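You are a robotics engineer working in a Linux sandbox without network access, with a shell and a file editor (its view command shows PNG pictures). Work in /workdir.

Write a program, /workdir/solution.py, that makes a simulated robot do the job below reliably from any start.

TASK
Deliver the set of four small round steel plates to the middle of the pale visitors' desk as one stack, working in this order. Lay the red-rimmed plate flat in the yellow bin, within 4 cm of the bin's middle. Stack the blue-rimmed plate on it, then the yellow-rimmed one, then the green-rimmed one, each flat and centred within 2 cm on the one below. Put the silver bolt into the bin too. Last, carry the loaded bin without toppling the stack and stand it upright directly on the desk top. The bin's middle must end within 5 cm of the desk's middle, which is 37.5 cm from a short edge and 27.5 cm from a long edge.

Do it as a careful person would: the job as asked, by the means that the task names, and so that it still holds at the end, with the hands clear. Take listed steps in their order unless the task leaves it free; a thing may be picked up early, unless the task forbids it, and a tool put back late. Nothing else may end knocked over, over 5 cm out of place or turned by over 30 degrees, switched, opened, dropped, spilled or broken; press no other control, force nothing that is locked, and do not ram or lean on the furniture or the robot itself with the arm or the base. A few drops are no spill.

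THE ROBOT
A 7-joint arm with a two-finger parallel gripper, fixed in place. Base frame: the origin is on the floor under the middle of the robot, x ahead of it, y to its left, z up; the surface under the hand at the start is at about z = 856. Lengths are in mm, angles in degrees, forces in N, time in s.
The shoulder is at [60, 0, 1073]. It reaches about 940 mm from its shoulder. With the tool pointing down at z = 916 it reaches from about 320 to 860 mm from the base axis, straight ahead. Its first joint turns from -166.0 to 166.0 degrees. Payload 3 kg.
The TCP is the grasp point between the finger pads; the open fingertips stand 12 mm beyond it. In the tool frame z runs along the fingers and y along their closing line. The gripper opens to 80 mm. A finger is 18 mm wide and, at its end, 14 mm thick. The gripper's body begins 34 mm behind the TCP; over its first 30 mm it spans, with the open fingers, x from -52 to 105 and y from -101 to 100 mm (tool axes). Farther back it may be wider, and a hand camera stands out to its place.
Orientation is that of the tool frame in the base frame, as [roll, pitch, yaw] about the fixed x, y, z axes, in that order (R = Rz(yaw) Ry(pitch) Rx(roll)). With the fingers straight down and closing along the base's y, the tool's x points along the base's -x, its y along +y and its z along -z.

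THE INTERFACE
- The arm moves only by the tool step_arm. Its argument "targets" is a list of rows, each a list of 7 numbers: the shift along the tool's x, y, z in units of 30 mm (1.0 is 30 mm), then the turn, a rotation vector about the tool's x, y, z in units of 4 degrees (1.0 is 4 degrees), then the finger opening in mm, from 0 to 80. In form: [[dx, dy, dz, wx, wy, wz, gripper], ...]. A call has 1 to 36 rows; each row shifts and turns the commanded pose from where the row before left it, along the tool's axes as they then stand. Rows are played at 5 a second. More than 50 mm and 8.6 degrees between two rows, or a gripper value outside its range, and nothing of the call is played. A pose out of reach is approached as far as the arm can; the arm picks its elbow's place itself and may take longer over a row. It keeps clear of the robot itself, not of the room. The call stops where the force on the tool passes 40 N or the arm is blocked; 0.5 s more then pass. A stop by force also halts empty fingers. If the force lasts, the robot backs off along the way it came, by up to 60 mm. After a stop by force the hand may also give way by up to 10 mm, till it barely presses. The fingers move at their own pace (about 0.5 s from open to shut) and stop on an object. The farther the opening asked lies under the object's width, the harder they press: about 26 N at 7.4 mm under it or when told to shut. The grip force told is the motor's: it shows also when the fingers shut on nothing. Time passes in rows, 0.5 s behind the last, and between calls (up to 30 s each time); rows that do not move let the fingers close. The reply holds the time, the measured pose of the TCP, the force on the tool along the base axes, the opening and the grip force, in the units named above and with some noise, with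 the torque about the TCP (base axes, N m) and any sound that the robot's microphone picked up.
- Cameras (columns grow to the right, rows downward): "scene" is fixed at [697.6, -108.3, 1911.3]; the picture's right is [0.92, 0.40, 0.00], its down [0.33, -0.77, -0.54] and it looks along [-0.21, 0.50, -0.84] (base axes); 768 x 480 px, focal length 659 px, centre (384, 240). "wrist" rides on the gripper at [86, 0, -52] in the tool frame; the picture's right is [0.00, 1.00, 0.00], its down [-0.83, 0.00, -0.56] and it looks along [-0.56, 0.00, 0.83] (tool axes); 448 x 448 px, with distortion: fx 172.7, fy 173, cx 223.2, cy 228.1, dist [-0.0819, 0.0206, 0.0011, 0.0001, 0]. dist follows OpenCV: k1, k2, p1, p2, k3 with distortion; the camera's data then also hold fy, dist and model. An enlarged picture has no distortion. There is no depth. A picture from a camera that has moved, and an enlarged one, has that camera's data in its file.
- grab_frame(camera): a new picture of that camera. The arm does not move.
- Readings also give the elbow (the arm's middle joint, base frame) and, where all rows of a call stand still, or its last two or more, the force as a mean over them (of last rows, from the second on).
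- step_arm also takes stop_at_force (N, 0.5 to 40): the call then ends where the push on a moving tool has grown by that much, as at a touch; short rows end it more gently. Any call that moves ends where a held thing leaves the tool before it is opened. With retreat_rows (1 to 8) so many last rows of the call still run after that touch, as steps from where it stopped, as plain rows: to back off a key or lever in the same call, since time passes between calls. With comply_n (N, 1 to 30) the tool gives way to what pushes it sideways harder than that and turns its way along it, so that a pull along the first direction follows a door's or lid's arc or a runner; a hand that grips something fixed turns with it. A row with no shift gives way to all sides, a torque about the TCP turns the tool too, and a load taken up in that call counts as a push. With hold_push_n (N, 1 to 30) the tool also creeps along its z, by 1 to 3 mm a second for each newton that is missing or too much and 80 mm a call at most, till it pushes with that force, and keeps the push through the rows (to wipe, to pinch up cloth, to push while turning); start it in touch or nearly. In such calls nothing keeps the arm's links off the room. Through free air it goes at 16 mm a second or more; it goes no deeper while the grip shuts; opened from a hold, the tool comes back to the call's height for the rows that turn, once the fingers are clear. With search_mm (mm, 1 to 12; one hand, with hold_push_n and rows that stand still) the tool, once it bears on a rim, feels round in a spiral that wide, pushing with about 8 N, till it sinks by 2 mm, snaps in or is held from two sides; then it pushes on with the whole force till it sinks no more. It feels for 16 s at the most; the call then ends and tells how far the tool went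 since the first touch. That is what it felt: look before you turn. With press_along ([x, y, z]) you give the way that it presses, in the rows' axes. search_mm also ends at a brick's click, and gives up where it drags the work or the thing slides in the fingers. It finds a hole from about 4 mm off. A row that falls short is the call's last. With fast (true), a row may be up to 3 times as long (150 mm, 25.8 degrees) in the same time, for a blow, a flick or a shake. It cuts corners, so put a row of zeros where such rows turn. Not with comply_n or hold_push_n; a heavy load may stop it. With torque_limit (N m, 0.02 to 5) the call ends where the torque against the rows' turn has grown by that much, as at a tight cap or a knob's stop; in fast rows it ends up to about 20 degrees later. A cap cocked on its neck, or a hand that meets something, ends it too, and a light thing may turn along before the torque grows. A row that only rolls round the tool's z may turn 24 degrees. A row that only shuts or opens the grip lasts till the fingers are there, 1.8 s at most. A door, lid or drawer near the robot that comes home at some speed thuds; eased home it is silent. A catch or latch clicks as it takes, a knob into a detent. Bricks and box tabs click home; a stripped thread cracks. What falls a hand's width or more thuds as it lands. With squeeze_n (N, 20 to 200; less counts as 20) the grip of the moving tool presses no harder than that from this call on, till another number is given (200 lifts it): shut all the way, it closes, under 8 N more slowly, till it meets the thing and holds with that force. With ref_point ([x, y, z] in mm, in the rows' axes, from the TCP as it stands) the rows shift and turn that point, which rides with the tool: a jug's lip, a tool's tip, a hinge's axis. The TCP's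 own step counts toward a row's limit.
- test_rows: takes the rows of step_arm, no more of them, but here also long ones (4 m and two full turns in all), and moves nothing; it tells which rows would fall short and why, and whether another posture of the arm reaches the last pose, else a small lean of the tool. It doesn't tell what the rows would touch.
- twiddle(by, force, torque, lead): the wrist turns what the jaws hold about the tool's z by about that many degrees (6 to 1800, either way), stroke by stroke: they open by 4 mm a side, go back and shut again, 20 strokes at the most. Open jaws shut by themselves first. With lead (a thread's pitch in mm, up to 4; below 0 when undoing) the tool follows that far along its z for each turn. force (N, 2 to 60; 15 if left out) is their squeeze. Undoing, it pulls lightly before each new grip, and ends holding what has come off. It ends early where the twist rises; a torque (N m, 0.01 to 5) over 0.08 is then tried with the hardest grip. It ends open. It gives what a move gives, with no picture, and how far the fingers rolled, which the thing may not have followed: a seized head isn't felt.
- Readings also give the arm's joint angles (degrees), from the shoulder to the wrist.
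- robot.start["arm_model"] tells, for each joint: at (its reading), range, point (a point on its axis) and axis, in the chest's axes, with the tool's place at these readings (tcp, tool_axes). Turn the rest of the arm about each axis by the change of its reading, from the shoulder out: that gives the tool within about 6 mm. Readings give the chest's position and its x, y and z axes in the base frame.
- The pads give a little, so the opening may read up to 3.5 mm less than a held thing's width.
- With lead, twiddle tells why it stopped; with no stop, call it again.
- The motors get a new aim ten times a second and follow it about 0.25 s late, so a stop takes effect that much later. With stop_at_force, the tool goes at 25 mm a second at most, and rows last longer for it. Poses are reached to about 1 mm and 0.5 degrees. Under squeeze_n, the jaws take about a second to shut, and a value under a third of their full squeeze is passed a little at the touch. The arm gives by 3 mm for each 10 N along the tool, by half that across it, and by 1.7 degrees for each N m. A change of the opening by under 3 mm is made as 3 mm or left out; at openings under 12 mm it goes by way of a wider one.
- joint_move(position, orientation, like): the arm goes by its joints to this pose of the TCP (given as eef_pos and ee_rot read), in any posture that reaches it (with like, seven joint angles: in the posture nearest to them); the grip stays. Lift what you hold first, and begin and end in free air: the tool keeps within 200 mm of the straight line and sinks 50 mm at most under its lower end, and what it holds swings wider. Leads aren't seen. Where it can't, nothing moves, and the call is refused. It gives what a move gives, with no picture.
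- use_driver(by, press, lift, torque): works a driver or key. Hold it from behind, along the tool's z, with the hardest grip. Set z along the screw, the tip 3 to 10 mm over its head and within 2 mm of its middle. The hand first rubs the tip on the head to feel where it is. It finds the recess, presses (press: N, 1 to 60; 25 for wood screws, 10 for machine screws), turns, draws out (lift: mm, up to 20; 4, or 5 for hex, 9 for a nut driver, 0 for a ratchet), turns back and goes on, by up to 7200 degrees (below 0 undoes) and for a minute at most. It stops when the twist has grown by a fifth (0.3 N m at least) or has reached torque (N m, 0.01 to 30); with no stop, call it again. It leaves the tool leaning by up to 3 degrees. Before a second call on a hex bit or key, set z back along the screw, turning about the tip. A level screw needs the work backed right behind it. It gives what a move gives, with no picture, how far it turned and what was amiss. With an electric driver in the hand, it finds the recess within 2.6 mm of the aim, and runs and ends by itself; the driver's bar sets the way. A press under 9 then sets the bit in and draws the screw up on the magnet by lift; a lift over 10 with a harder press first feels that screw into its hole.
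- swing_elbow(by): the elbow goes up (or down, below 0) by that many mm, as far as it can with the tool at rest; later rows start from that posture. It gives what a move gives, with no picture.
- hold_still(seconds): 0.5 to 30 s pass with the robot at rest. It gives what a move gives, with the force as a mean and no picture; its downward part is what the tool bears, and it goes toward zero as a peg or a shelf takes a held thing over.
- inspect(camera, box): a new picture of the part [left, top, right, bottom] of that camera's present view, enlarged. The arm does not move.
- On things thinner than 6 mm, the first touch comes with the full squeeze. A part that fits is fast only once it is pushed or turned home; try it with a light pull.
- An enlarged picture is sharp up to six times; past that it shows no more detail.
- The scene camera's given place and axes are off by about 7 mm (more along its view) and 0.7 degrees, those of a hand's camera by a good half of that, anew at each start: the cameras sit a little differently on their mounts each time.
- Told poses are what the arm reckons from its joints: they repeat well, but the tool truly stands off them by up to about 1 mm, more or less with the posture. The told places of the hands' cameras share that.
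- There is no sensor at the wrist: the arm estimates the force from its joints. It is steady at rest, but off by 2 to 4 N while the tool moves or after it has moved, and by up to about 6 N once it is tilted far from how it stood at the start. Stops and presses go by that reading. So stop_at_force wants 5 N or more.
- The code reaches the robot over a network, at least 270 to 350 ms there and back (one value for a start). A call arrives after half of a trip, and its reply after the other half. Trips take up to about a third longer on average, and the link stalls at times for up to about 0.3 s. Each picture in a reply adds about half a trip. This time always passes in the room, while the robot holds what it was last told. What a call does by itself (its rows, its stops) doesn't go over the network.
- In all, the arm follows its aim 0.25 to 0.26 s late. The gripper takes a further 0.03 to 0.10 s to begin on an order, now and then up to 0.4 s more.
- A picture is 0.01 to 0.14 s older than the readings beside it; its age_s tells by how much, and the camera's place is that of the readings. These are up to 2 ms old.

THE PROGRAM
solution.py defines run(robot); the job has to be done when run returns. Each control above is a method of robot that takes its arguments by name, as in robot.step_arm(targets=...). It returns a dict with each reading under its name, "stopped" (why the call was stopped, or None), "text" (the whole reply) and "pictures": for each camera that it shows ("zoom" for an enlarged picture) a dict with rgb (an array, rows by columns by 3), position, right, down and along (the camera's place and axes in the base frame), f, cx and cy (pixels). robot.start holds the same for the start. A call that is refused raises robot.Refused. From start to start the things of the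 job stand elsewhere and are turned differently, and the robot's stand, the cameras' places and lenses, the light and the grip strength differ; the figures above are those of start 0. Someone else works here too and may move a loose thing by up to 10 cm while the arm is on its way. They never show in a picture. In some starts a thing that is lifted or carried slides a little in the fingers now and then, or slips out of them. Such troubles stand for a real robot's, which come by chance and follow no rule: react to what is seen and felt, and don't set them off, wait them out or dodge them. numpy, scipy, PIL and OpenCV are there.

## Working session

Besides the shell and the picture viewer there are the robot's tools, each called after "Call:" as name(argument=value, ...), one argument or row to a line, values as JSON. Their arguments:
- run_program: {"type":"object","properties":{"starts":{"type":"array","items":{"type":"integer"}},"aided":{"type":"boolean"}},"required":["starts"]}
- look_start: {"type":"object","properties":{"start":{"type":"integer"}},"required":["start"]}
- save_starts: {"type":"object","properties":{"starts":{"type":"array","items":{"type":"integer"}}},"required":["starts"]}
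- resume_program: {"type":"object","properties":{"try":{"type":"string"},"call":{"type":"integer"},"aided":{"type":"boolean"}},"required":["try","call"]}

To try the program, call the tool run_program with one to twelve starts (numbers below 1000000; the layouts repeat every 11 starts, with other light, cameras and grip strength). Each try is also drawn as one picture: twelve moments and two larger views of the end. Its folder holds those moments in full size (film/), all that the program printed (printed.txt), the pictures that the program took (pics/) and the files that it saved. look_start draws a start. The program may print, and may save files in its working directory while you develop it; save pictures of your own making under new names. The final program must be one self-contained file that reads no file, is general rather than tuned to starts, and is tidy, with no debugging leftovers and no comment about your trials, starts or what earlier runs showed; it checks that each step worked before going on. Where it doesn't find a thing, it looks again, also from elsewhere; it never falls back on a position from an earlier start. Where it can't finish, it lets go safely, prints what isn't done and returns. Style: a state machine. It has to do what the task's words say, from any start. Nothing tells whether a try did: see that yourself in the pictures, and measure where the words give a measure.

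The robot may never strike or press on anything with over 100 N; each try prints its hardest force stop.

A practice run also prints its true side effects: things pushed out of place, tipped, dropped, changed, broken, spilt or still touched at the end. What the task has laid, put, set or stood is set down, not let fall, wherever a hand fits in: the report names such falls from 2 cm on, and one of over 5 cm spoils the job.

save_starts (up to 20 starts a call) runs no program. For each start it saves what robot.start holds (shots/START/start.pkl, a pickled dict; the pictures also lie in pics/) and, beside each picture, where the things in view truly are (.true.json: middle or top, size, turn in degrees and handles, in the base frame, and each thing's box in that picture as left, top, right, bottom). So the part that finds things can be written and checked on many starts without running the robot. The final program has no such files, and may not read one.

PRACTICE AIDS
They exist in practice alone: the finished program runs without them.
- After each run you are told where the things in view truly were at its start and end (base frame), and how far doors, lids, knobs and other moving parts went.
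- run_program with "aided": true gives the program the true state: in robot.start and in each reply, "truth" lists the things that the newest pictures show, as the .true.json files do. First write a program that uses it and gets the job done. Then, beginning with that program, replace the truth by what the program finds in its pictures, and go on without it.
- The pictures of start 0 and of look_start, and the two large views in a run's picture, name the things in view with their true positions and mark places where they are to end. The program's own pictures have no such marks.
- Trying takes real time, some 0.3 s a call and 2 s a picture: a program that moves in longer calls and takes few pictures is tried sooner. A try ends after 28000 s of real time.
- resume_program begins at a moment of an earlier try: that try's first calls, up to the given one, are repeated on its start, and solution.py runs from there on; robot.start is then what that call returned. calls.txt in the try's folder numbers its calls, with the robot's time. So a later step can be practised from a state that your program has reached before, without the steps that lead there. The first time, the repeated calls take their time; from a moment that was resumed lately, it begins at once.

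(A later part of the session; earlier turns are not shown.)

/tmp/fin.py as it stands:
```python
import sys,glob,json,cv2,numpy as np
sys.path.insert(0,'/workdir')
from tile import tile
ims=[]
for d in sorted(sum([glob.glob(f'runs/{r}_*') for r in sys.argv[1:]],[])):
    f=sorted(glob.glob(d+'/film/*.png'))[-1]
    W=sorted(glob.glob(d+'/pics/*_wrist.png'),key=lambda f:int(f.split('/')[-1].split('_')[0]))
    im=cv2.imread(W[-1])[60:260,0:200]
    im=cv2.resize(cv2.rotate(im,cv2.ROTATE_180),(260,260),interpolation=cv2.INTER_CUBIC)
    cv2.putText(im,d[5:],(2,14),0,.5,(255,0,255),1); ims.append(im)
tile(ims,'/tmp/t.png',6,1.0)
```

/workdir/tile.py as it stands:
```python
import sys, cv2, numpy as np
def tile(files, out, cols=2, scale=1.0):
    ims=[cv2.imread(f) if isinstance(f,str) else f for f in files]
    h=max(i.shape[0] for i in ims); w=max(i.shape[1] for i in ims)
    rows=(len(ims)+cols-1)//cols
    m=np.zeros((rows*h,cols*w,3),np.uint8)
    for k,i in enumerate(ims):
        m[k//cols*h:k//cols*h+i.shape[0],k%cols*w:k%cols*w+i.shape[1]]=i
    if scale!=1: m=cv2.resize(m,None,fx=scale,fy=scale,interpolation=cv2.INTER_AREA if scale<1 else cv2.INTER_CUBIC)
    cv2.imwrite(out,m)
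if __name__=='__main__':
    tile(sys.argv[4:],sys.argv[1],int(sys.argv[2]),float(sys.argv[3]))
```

Call:
run_program(
  starts=[136,137,138,139,140,141,142,143,144,145,146,147],
)

```text
start 136: the program ran to its end; ended at 284 s after 164 calls; force stops 0; side effects: none; picture: runs/057_start136/film.png
truly, at the start (base frame, mm): stop disc middle [535.0, 456.0, 862.0], turned -110.0 degrees; mill bin top [669.0, 294.0, 879.0], turned -45.0 degrees; stop disc middle [470.0, 333.0, 862.0], turned 100.0 degrees; stop disc middle [351.0, 348.0, 862.0], turned 3.0 degrees; stop disc middle [470.0, 172.0, 862.0], turned -94.0 degrees; bolt middle [684.0, 489.0, 865.0], turned 77.0 degrees; worn end mill bin middle [669.0, 295.0, 910.0], turned -45.0 degrees; visitor counter top [501.0, 484.0, 856.0], turned -64.0 degrees; bench scale tare button middle [634.0, 182.0, 875.0], slid to 0.2 (shut 0.0, open 2.0); bench scale middle [656.0, 281.0, 865.0], turned -45.0 degrees
truly, at the end (base frame, mm): stop disc middle [477.0, 479.0, 866.0], turned -112.0 degrees; mill bin top [505.0, 484.0, 860.0], turned -45.0 degrees; stop disc middle [476.0, 479.0, 878.0], turned 99.0 degrees; stop disc middle [477.0, 478.0, 890.0], turned 3.0 degrees; stop disc middle [476.0, 478.0, 902.0], turned -94.0 degrees; bolt middle [483.0, 421.0, 869.0], turned 133.0 degrees; worn end mill bin middle [505.0, 484.0, 891.0], turned -45.0 degrees; visitor counter top [501.0, 484.0, 856.0], turned -64.0 degrees; potted plant middle [242.0, 556.0, 933.0], turned -45.0 degrees; bowl of dried flowers middle [286.0, 694.0, 911.0], turned -45.0 degrees; bench scale middle [656.0, 281.0, 865.0], turned -45.0 degrees; leaflet box middle [540.0, 745.0, 886.0], turned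 -64.0 degrees; bench scale tare button middle [634.0, 182.0, 875.0], slid to -0.0 (shut 0.0, open 2.0)
truly, parts that move: bench scale tare button slides from 0 (shut) to 2 (open) mm: 0.2 at the start, -0 to 0.2 on the way, -0 at the end
Done: the loaded bin stands at the desk's middle.

start 137: the program ran to its end; ended at 249 s after 147 calls; force stops 0; side effects: none; picture: runs/057_start137/film.png
truly, at the start (base frame, mm): stop disc middle [404.0, 520.0, 862.0], turned -50.0 degrees; mill bin top [669.0, 269.0, 879.0], turned -45.0 degrees; stop disc middle [427.0, 339.0, 862.0], turned -24.0 degrees; stop disc middle [470.0, 196.0, 862.0], turned 34.0 degrees; stop disc middle [447.0, 30.0, 862.0], turned 128.0 degrees; bolt middle [561.0, 545.0, 865.0], turned -177.0 degrees; worn end mill bin middle [669.0, 269.0, 910.0], turned -45.0 degrees; visitor counter top [501.0, 413.0, 856.0], turned -64.0 degrees; bench scale tare button middle [634.0, 156.0, 875.0], slid to 0.2 (shut 0.0, open 2.0)
truly, at the end (base frame, mm): stop disc middle [478.0, 412.0, 866.0], turned -69.0 degrees; mill bin top [505.0, 415.0, 860.0], turned -45.0 degrees; stop disc middle [478.0, 412.0, 878.0], turned -23.0 degrees; stop disc middle [477.0, 413.0, 890.0], turned 14.0 degrees; stop disc middle [477.0, 412.0, 902.0], turned 127.0 degrees; bolt middle [485.0, 359.0, 869.0], turned 134.0 degrees; worn end mill bin middle [505.0, 415.0, 891.0], turned -45.0 degrees; visitor counter top [501.0, 413.0, 856.0], turned -64.0 degrees; potted plant middle [243.0, 531.0, 933.0], turned -45.0 degrees; bench scale middle [656.0, 256.0, 865.0], turned -45.0 degrees; bench scale tare button middle [634.0, 156.0, 875.0], slid to -0.0 (shut 0.0, open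 2.0); leaflet box middle [540.0, 674.0, 886.0], turned -64.0 degrees; bowl of dried flowers middle [286.0, 669.0, 911.0], turned -45.0 degrees
truly, parts that move: bench scale tare button slides from 0 (shut) to 2 (open) mm: 0.2 at the start, -0 to 0.2 on the way, -0 at the end
Done: the loaded bin stands at the desk's middle.

start 138: the program ran to its end; ended at 286 s after 163 calls; force stops 0; side effects: none; picture: runs/057_start138/film.png
truly, at the start (base frame, mm): stop disc middle [270.0, 317.0, 862.0], turned -131.0 degrees; mill bin top [631.0, 256.0, 879.0], turned -45.0 degrees; stop disc middle [404.0, 612.0, 862.0], turned -63.0 degrees; stop disc middle [423.0, 91.0, 862.0], turned -69.0 degrees; stop disc middle [387.0, 288.0, 862.0], turned -44.0 degrees; bolt middle [692.0, 531.0, 865.0], turned -115.0 degrees; worn end mill bin middle [631.0, 256.0, 910.0], turned -45.0 degrees; visitor counter top [466.0, 448.0, 856.0], turned -64.0 degrees; bench scale middle [618.0, 243.0, 865.0], turned -45.0 degrees; bench scale tare button middle [596.0, 144.0, 875.0], slid to 0.2 (shut 0.0, open 2.0)
truly, at the end (base frame, mm): stop disc middle [442.0, 446.0, 866.0], turned -140.0 degrees; stop disc middle [443.0, 448.0, 878.0], turned -123.0 degrees; stop disc middle [443.0, 449.0, 890.0], turned -68.0 degrees; stop disc middle [443.0, 449.0, 902.0], turned -44.0 degrees; bolt middle [453.0, 389.0, 869.0], turned -46.0 degrees; worn end mill bin middle [469.0, 452.0, 891.0], turned -45.0 degrees; potted plant middle [204.0, 518.0, 933.0], turned -45.0 degrees; bowl of dried flowers middle [248.0, 655.0, 911.0], turned -45.0 degrees; bench scale middle [618.0, 243.0, 865.0], turned -45.0 degrees; leaflet box middle [505.0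, 709.0, 886.0], turned -64.0 degrees
truly, parts that move: bench scale tare button slides from 0 (shut) to 2 (open) mm: 0.2 at the start, -0 to 0.2 on the way, -0 at the end
Done: the loaded bin stands at the desk's middle.

start 139: the program ran to its end; ended at 262 s after 156 calls; force stops 0; side effects: none; picture: runs/057_start139/film.png
truly, at the start (base frame, mm): stop disc middle [411.0, 418.0, 862.0], turned 141.0 degrees; mill bin top [659.0, 284.0, 879.0], turned -45.0 degrees; stop disc middle [501.0, 534.0, 862.0], turned 56.0 degrees; stop disc middle [414.0, 266.0, 862.0], turned 27.0 degrees; stop disc middle [484.0, 181.0, 862.0], turned -127.0 degrees; bolt middle [484.0, 403.0, 865.0], turned -141.0 degrees; worn end mill bin middle [659.0, 285.0, 910.0], turned -45.0 degrees; visitor counter top [501.0, 484.0, 856.0], turned -64.0 degrees; bench scale tare button middle [624.0, 172.0, 875.0], slid to 0.2 (shut 0.0, open 2.0); bench scale middle [646.0, 272.0, 865.0], turned -45.0 degrees
truly, at the end (base frame, mm): stop disc middle [479.0, 481.0, 866.0], turned 144.0 degrees; stop disc middle [479.0, 482.0, 878.0], turned 56.0 degrees; stop disc middle [480.0, 483.0, 890.0], turned 23.0 degrees; stop disc middle [480.0, 484.0, 902.0], turned -167.0 degrees; bolt middle [488.0, 426.0, 869.0], turned 133.0 degrees; worn end mill bin middle [506.0, 486.0, 891.0], turned -45.0 degrees; potted plant middle [233.0, 547.0, 933.0], turned -45.0 degrees; bowl of dried flowers middle [276.0, 684.0, 911.0], turned -45.0 degrees; bench scale middle [646.0, 272.0, 865.0], turned -45.0 degrees; leaflet box middle [540.0, 745.0, 886.0], turned -64.0 degrees; bench scale tare button middle [624.0, 172.0, 875.0], slid to -0.0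 (shut 0.0, open 2.0)
truly, parts that move: bench scale tare button slides from 0 (shut) to 2 (open) mm: 0.2 at the start, -0 to 0.4 on the way, -0 at the end
Done: the loaded bin stands at the desk's middle.

start 140: the program ran to its end; ended at 344 s after 184 calls; force stops 0; side effects: none; picture: runs/057_start140/film.png
truly, at the start (base frame, mm): stop disc middle [515.0, 320.0, 862.0], turned -85.0 degrees; mill bin top [756.0, 253.0, 879.0], turned -45.0 degrees; stop disc middle [611.0, 561.0, 862.0], turned -145.0 degrees; stop disc middle [401.0, 248.0, 862.0], turned -24.0 degrees; stop disc middle [580.0, 172.0, 862.0], turned -78.0 degrees; bolt middle [707.0, 567.0, 865.0], turned 153.0 degrees; worn end mill bin middle [756.0, 253.0, 910.0], turned -45.0 degrees; visitor counter top [536.0, 448.0, 856.0], turned -64.0 degrees
truly, at the end (base frame, mm): stop disc middle [512.0, 448.0, 866.0], turned -90.0 degrees; mill bin top [540.0, 449.0, 860.0], turned -50.0 degrees; stop disc middle [512.0, 448.0, 878.0], turned -150.0 degrees; stop disc middle [516.0, 447.0, 890.0], turned -28.0 degrees; stop disc middle [512.0, 447.0, 902.0], turned -118.0 degrees; bolt middle [517.0, 391.0, 869.0], turned 128.0 degrees; worn end mill bin middle [540.0, 449.0, 891.0], turned -50.0 degrees; visitor counter top [536.0, 448.0, 856.0], turned -64.0 degrees; potted plant middle [329.0, 516.0, 933.0], turned -45.0 degrees; bowl of dried flowers middle [372.0, 653.0, 911.0], turned -45.0 degrees; leaflet box middle [575.0, 710.0, 886.0], turned -64.0 degrees; bench scale middle [743.0, 240.0, 865.0], turned -45.0 degrees; bench scale tare button middle [721.0, 140.0, 875.0], slid to -0.0 (shut 0.0, open 2.0)
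truly, parts that move: bench scale tare button slides from 0 (shut) to 2 (open) mm: 0.2 at the start, -0 to 0.2 on the way, -0 at the end
Done: the loaded bin stands at the desk's middle.

start 141: the program ran to its end; ended at 253 s after 146 calls; force stops 0; side effects: none; picture: runs/057_start141/film.png
truly, at the start (base frame, mm): stop disc middle [582.0, 564.0, 862.0], turned -107.0 degrees; mill bin top [728.0, 352.0, 879.0], turned -45.0 degrees; stop disc middle [435.0, 518.0, 862.0], turned 132.0 degrees; stop disc middle [420.0, 222.0, 862.0], turned -63.0 degrees; stop disc middle [396.0, 338.0, 862.0], turned 72.0 degrees; bolt middle [514.0, 616.0, 865.0], turned 105.0 degrees; worn end mill bin middle [728.0, 352.0, 910.0], turned -45.0 degrees; visitor counter top [501.0, 554.0, 856.0], turned -64.0 degrees; potted plant middle [301.0, 614.0, 933.0], turned -45.0 degrees
truly, at the end (base frame, mm): stop disc middle [478.0, 556.0, 866.0], turned -117.0 degrees; mill bin top [505.0, 559.0, 860.0], turned -49.0 degrees; stop disc middle [478.0, 557.0, 878.0], turned 98.0 degrees; stop disc middle [479.0, 558.0, 890.0], turned -71.0 degrees; stop disc middle [479.0, 558.0, 902.0], turned 63.0 degrees; bolt middle [484.0, 499.0, 869.0], turned 129.0 degrees; worn end mill bin middle [505.0, 559.0, 891.0], turned -49.0 degrees; visitor counter top [501.0, 554.0, 856.0], turned -64.0 degrees; potted plant middle [301.0, 614.0, 933.0], turned -45.0 degrees; bowl of dried flowers middle [344.0, 752.0, 911.0], turned -45.0 degrees; leaflet box middle [540.0, 816.0, 886.0], turned -64.0 degrees; bench scale middle [715.0, 339.0, 865.0], turned -45.0 degrees; bench scale tare button middle [693.0, 239.0, 875.0], slid to -0.0 (shut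 0.0, open 2.0)
truly, parts that move: bench scale tare button slides from 0 (shut) to 2 (open) mm: 0.2 at the start, -0 to 0.2 on the way, -0 at the end
Done: the loaded bin stands at the desk's middle.

start 142: the program ran to its end; ended at 282 s after 164 calls; force stops 0; side effects: none; picture: runs/057_start142/film.png
truly, at the start (base frame, mm): stop disc middle [356.0, 632.0, 862.0], turned 59.0 degrees; mill bin top [672.0, 337.0, 879.0], turned -45.0 degrees; stop disc middle [479.0, 391.0, 862.0], turned -97.0 degrees; stop disc middle [407.0, 175.0, 862.0], turned 128.0 degrees; stop disc middle [509.0, 198.0, 862.0], turned -51.0 degrees; bolt middle [417.0, 525.0, 865.0], turned 79.0 degrees; worn end mill bin middle [672.0, 337.0, 910.0], turned -45.0 degrees; visitor counter top [501.0, 484.0, 856.0], turned -64.0 degrees
truly, at the end (base frame, mm): stop disc middle [480.0, 481.0, 866.0], turned 59.0 degrees; mill bin top [507.0, 484.0, 860.0], turned -46.0 degrees; stop disc middle [480.0, 482.0, 878.0], turned -98.0 degrees; stop disc middle [481.0, 482.0, 890.0], turned 127.0 degrees; stop disc middle [482.0, 482.0, 902.0], turned -53.0 degrees; bolt middle [488.0, 424.0, 869.0], turned 132.0 degrees; worn end mill bin middle [507.0, 484.0, 891.0], turned -46.0 degrees; visitor counter top [501.0, 484.0, 856.0], turned -64.0 degrees; potted plant middle [244.0, 600.0, 933.0], turned -45.0 degrees; bench scale middle [659.0, 324.0, 865.0], turned -45.0 degrees; bench scale tare button middle [637.0, 224.0, 875.0], slid to -0.0 (shut 0.0, open 2.0); leaflet box middle [540.0, 745.0, 886.0], turned -64.0 degrees; bowl of dried flowers middle [288.0, 737.0, 911.0], turned -45.0 degrees
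truly, parts that move: bench scale tare button slides from 0 (shut) to 2 (open) mm: 0.2 at the start, -0 to 0.2 on the way, -0 at the end
Done: the loaded bin stands at the desk's middle.

start 143: the program ran to its end; ended at 258 s after 146 calls; force stops 0; side effects: none; picture: runs/057_start143/film.png
truly, at the start (base frame, mm): stop disc middle [349.0, 530.0, 862.0], turned -151.0 degrees; mill bin top [709.0, 371.0, 879.0], turned -45.0 degrees; stop disc middle [515.0, 582.0, 862.0], turned -4.0 degrees; stop disc middle [413.0, 246.0, 862.0], turned -5.0 degrees; stop disc middle [496.0, 282.0, 862.0], turned 147.0 degrees; bolt middle [431.0, 438.0, 865.0], turned 142.0 degrees; worn end mill bin middle [709.0, 371.0, 910.0], turned -45.0 degrees; visitor counter top [537.0, 519.0, 856.0], turned -64.0 degrees; potted plant middle [282.0, 633.0, 933.0], turned -45.0 degrees
truly, at the end (base frame, mm): stop disc middle [512.0, 519.0, 866.0], turned 48.0 degrees; mill bin top [540.0, 522.0, 860.0], turned -46.0 degrees; stop disc middle [512.0, 521.0, 878.0], turned -5.0 degrees; stop disc middle [513.0, 521.0, 890.0], turned -6.0 degrees; stop disc middle [513.0, 521.0, 902.0], turned 147.0 degrees; bolt middle [522.0, 462.0, 869.0], turned 133.0 degrees; worn end mill bin middle [540.0, 522.0, 891.0], turned -46.0 degrees; visitor counter top [537.0, 519.0, 856.0], turned -64.0 degrees; potted plant middle [282.0, 633.0, 933.0], turned -45.0 degrees; bench scale middle [696.0, 358.0, 865.0], turned -45.0 degrees; leaflet box middle [575.0, 780.0, 886.0], turned -64.0 degrees; bench scale tare button middle [674.0, 258.0, 875.0], slid to -0.0 (shut 0.0, open 2.0); bowl of dried flowers middle [325.0, 771.0, 911.0], turned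 -45.0 degrees
truly, parts that move: bench scale tare button slides from 0 (shut) to 2 (open) mm: 0.2 at the start, -0 to 0.2 on the way, -0 at the end
Done: the loaded bin stands at the desk's middle.

start 144: the program ran to its end; ended at 555 s after 309 calls; force stops 0; side effects: none; picture: runs/057_start144/film.png
truly, at the start (base frame, mm): stop disc middle [292.0, 520.0, 862.0], turned 52.0 degrees; mill bin top [668.0, 340.0, 879.0], turned -45.0 degrees; stop disc middle [553.0, 415.0, 862.0], turned 119.0 degrees; stop disc middle [370.0, 226.0, 862.0], turned -158.0 degrees; stop disc middle [453.0, 97.0, 862.0], turned 23.0 degrees; bolt middle [693.0, 614.0, 865.0], turned -89.0 degrees; worn end mill bin middle [668.0, 341.0, 910.0], turned -45.0 degrees; visitor counter top [501.0, 484.0, 856.0], turned -64.0 degrees; potted plant middle [241.0, 603.0, 933.0], turned -45.0 degrees
truly, at the end (base frame, mm): stop disc middle [478.0, 479.0, 866.0], turned 21.0 degrees; mill bin top [505.0, 484.0, 860.0], turned -45.0 degrees; stop disc middle [477.0, 480.0, 878.0], turned 119.0 degrees; stop disc middle [478.0, 479.0, 890.0], turned 141.0 degrees; stop disc middle [478.0, 479.0, 902.0], turned -48.0 degrees; bolt middle [487.0, 419.0, 866.0], turned 132.0 degrees; worn end mill bin middle [505.0, 484.0, 891.0], turned -45.0 degrees; visitor counter top [501.0, 484.0, 856.0], turned -64.0 degrees; potted plant middle [241.0, 603.0, 933.0], turned -45.0 degrees; bench scale middle [655.0, 328.0, 865.0], turned -45.0 degrees; bench scale tare button middle [633.0, 228.0, 875.0], slid to -0.0 (shut 0.0, open 2.0); leaflet box middle [540.0, 745.0, 886.0], turned -64.0 degrees; bowl of dried flowers middle [285.0, 740.0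, 911.0], turned -45.0 degrees
truly, parts that move: bench scale tare button slides from 0 (shut) to 2 (open) mm: 0.2 at the start, -0 to 0.2 on the way, -0 at the end
carry (yellow): stopped in row 12: the held thing left the tool; the commanded pose is now the measured one
carry (green): stopped in row 10: the held thing left the tool; the commanded pose is now the measured one
carry (bolt): stopped in row 15: the held thing left the tool; the commanded pose is now the measured one
carry (bolt): stopped in row 5: the held thing left the tool; the commanded pose is now the measured one
Done: the loaded bin stands at the desk's middle.

start 145: the program ran to its end; ended at 351 s after 194 calls; force stops 0; side effects: none; picture: runs/057_start145/film.png
truly, at the start (base frame, mm): stop disc middle [584.0, 437.0, 862.0], turned -76.0 degrees; mill bin top [723.0, 285.0, 879.0], turned -45.0 degrees; stop disc middle [501.0, 321.0, 862.0], turned -58.0 degrees; stop disc middle [436.0, 175.0, 862.0], turned -40.0 degrees; stop disc middle [402.0, 262.0, 862.0], turned 9.0 degrees; bolt middle [657.0, 529.0, 865.0], turned 106.0 degrees; worn end mill bin middle [724.0, 286.0, 910.0], turned -45.0 degrees; visitor counter top [501.0, 484.0, 856.0], turned -64.0 degrees
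truly, at the end (base frame, mm): stop disc middle [477.0, 483.0, 866.0], turned -71.0 degrees; stop disc middle [476.0, 482.0, 878.0], turned -63.0 degrees; stop disc middle [477.0, 482.0, 890.0], turned -40.0 degrees; stop disc middle [476.0, 481.0, 902.0], turned 8.0 degrees; bolt middle [485.0, 424.0, 869.0], turned 129.0 degrees; worn end mill bin middle [504.0, 486.0, 891.0], turned -50.0 degrees; potted plant middle [296.0, 548.0, 933.0], turned -45.0 degrees; bowl of dried flowers middle [340.0, 685.0, 911.0], turned -45.0 degrees; leaflet box middle [540.0, 745.0, 886.0], turned -64.0 degrees; bench scale middle [710.0, 273.0, 865.0], turned -45.0 degrees; bench scale tare button middle [689.0, 173.0, 875.0], slid to -0.0 (shut 0.0, open 2.0)
truly, parts that move: bench scale tare button slides from 0 (shut) to 2 (open) mm: 0.2 at the start, -0 to 0.2 on the way, -0 at the end
carry (bolt): stopped in row 7: the held thing left the tool; the commanded pose is now the measured one
Done: the loaded bin stands at the desk's middle.

start 146: the program ran to its end; ended at 289 s after 163 calls; force stops 0; side effects: none; picture: runs/057_start146/film.png
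truly, at the start (base frame, mm): stop disc middle [391.0, 353.0, 862.0], turned -22.0 degrees; mill bin top [750.0, 329.0, 879.0], turned -45.0 degrees; stop disc middle [482.0, 589.0, 862.0], turned 117.0 degrees; stop disc middle [499.0, 419.0, 862.0], turned -17.0 degrees; stop disc middle [464.0, 173.0, 862.0], turned -36.0 degrees; bolt middle [605.0, 419.0, 865.0], turned -131.0 degrees; worn end mill bin middle [751.0, 329.0, 910.0], turned -45.0 degrees; visitor counter top [537.0, 519.0, 856.0], turned -64.0 degrees; bench scale tare button middle [716.0, 216.0, 875.0], slid to 0.2 (shut 0.0, open 2.0)
truly, at the end (base frame, mm): stop disc middle [513.0, 520.0, 866.0], turned -28.0 degrees; mill bin top [541.0, 522.0, 860.0], turned -50.0 degrees; stop disc middle [512.0, 521.0, 878.0], turned 108.0 degrees; stop disc middle [512.0, 521.0, 890.0], turned -27.0 degrees; stop disc middle [512.0, 522.0, 902.0], turned -40.0 degrees; bolt middle [518.0, 462.0, 869.0], turned -51.0 degrees; worn end mill bin middle [541.0, 522.0, 891.0], turned -50.0 degrees; visitor counter top [537.0, 519.0, 856.0], turned -64.0 degrees; potted plant middle [323.0, 592.0, 933.0], turned -45.0 degrees; bowl of dried flowers middle [367.0, 729.0, 911.0], turned -45.0 degrees; leaflet box middle [575.0, 780.0, 886.0], turned -64.0 degrees; bench scale middle [737.0, 316.0, 865.0], turned -45.0 degrees; bench scale tare button middle [716.0, 216.0, 875.0], slid to -0.0 (shut 0.0, open 2.0)
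truly, parts that move: bench scale tare button slides from 0 (shut) to 2 (open) mm: 0.2 at the start, -0 to 0.2 on the way, -0 at the end
Done: the loaded bin stands at the desk's middle.

start 147: the program ran to its end; ended at 340 s after 200 calls; force stops 0; side effects: none; picture: runs/057_start147/film.png
truly, at the start (base frame, mm): stop disc middle [535.0, 456.0, 862.0], turned -110.0 degrees; mill bin top [669.0, 294.0, 879.0], turned -45.0 degrees; stop disc middle [470.0, 333.0, 862.0], turned 100.0 degrees; stop disc middle [351.0, 348.0, 862.0], turned 3.0 degrees; stop disc middle [470.0, 172.0, 862.0], turned -94.0 degrees; bolt middle [684.0, 489.0, 865.0], turned 77.0 degrees; worn end mill bin middle [669.0, 295.0, 910.0], turned -45.0 degrees; visitor counter top [501.0, 484.0, 856.0], turned -64.0 degrees; bench scale tare button middle [634.0, 182.0, 875.0], slid to 0.2 (shut 0.0, open 2.0); bench scale middle [656.0, 281.0, 865.0], turned -45.0 degrees
truly, at the end (base frame, mm): stop disc middle [478.0, 481.0, 866.0], turned -111.0 degrees; mill bin top [506.0, 486.0, 860.0], turned -45.0 degrees; stop disc middle [477.0, 482.0, 878.0], turned 100.0 degrees; stop disc middle [478.0, 482.0, 890.0], turned 4.0 degrees; stop disc middle [479.0, 482.0, 902.0], turned -94.0 degrees; bolt middle [489.0, 425.0, 869.0], turned 135.0 degrees; worn end mill bin middle [506.0, 486.0, 891.0], turned -45.0 degrees; visitor counter top [501.0, 484.0, 856.0], turned -64.0 degrees; potted plant middle [242.0, 556.0, 933.0], turned -45.0 degrees; bench scale middle [656.0, 281.0, 865.0], turned -45.0 degrees; bowl of dried flowers middle [286.0, 694.0, 911.0], turned -45.0 degrees; leaflet box middle [540.0, 745.0, 886.0], turned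 -64.0 degrees
truly, parts that move: bench scale tare button slides from 0 (shut) to 2 (open) mm: 0.2 at the start, -0 to 0.2 on the way, -0 at the end
Done: the loaded bin stands at the desk's middle.
```

```bash
cd /workdir && python3 /tmp/fin.py 057 && cp /tmp/t.png /tmp/t1.png && python3 - <<'E'
import sys,glob,cv2
sys.path.insert(0,'/workdir')
from tile import tile
ims=[]
W=sorted(glob.glob(f'runs/057_start139/pics/*_wrist.png'),key=lambda f:int(f.split('/')[-1].split('_')[0]))
for f in W[7:15]:
    im=cv2.imread(f); cv2.putText(im,f.split('/')[-1][:3],(2,14),0,.5,(255,0,255),1); ims.append(im)
tile(ims,'/tmp/t.png',4,0.85)
E
```

```text
(no output)
```

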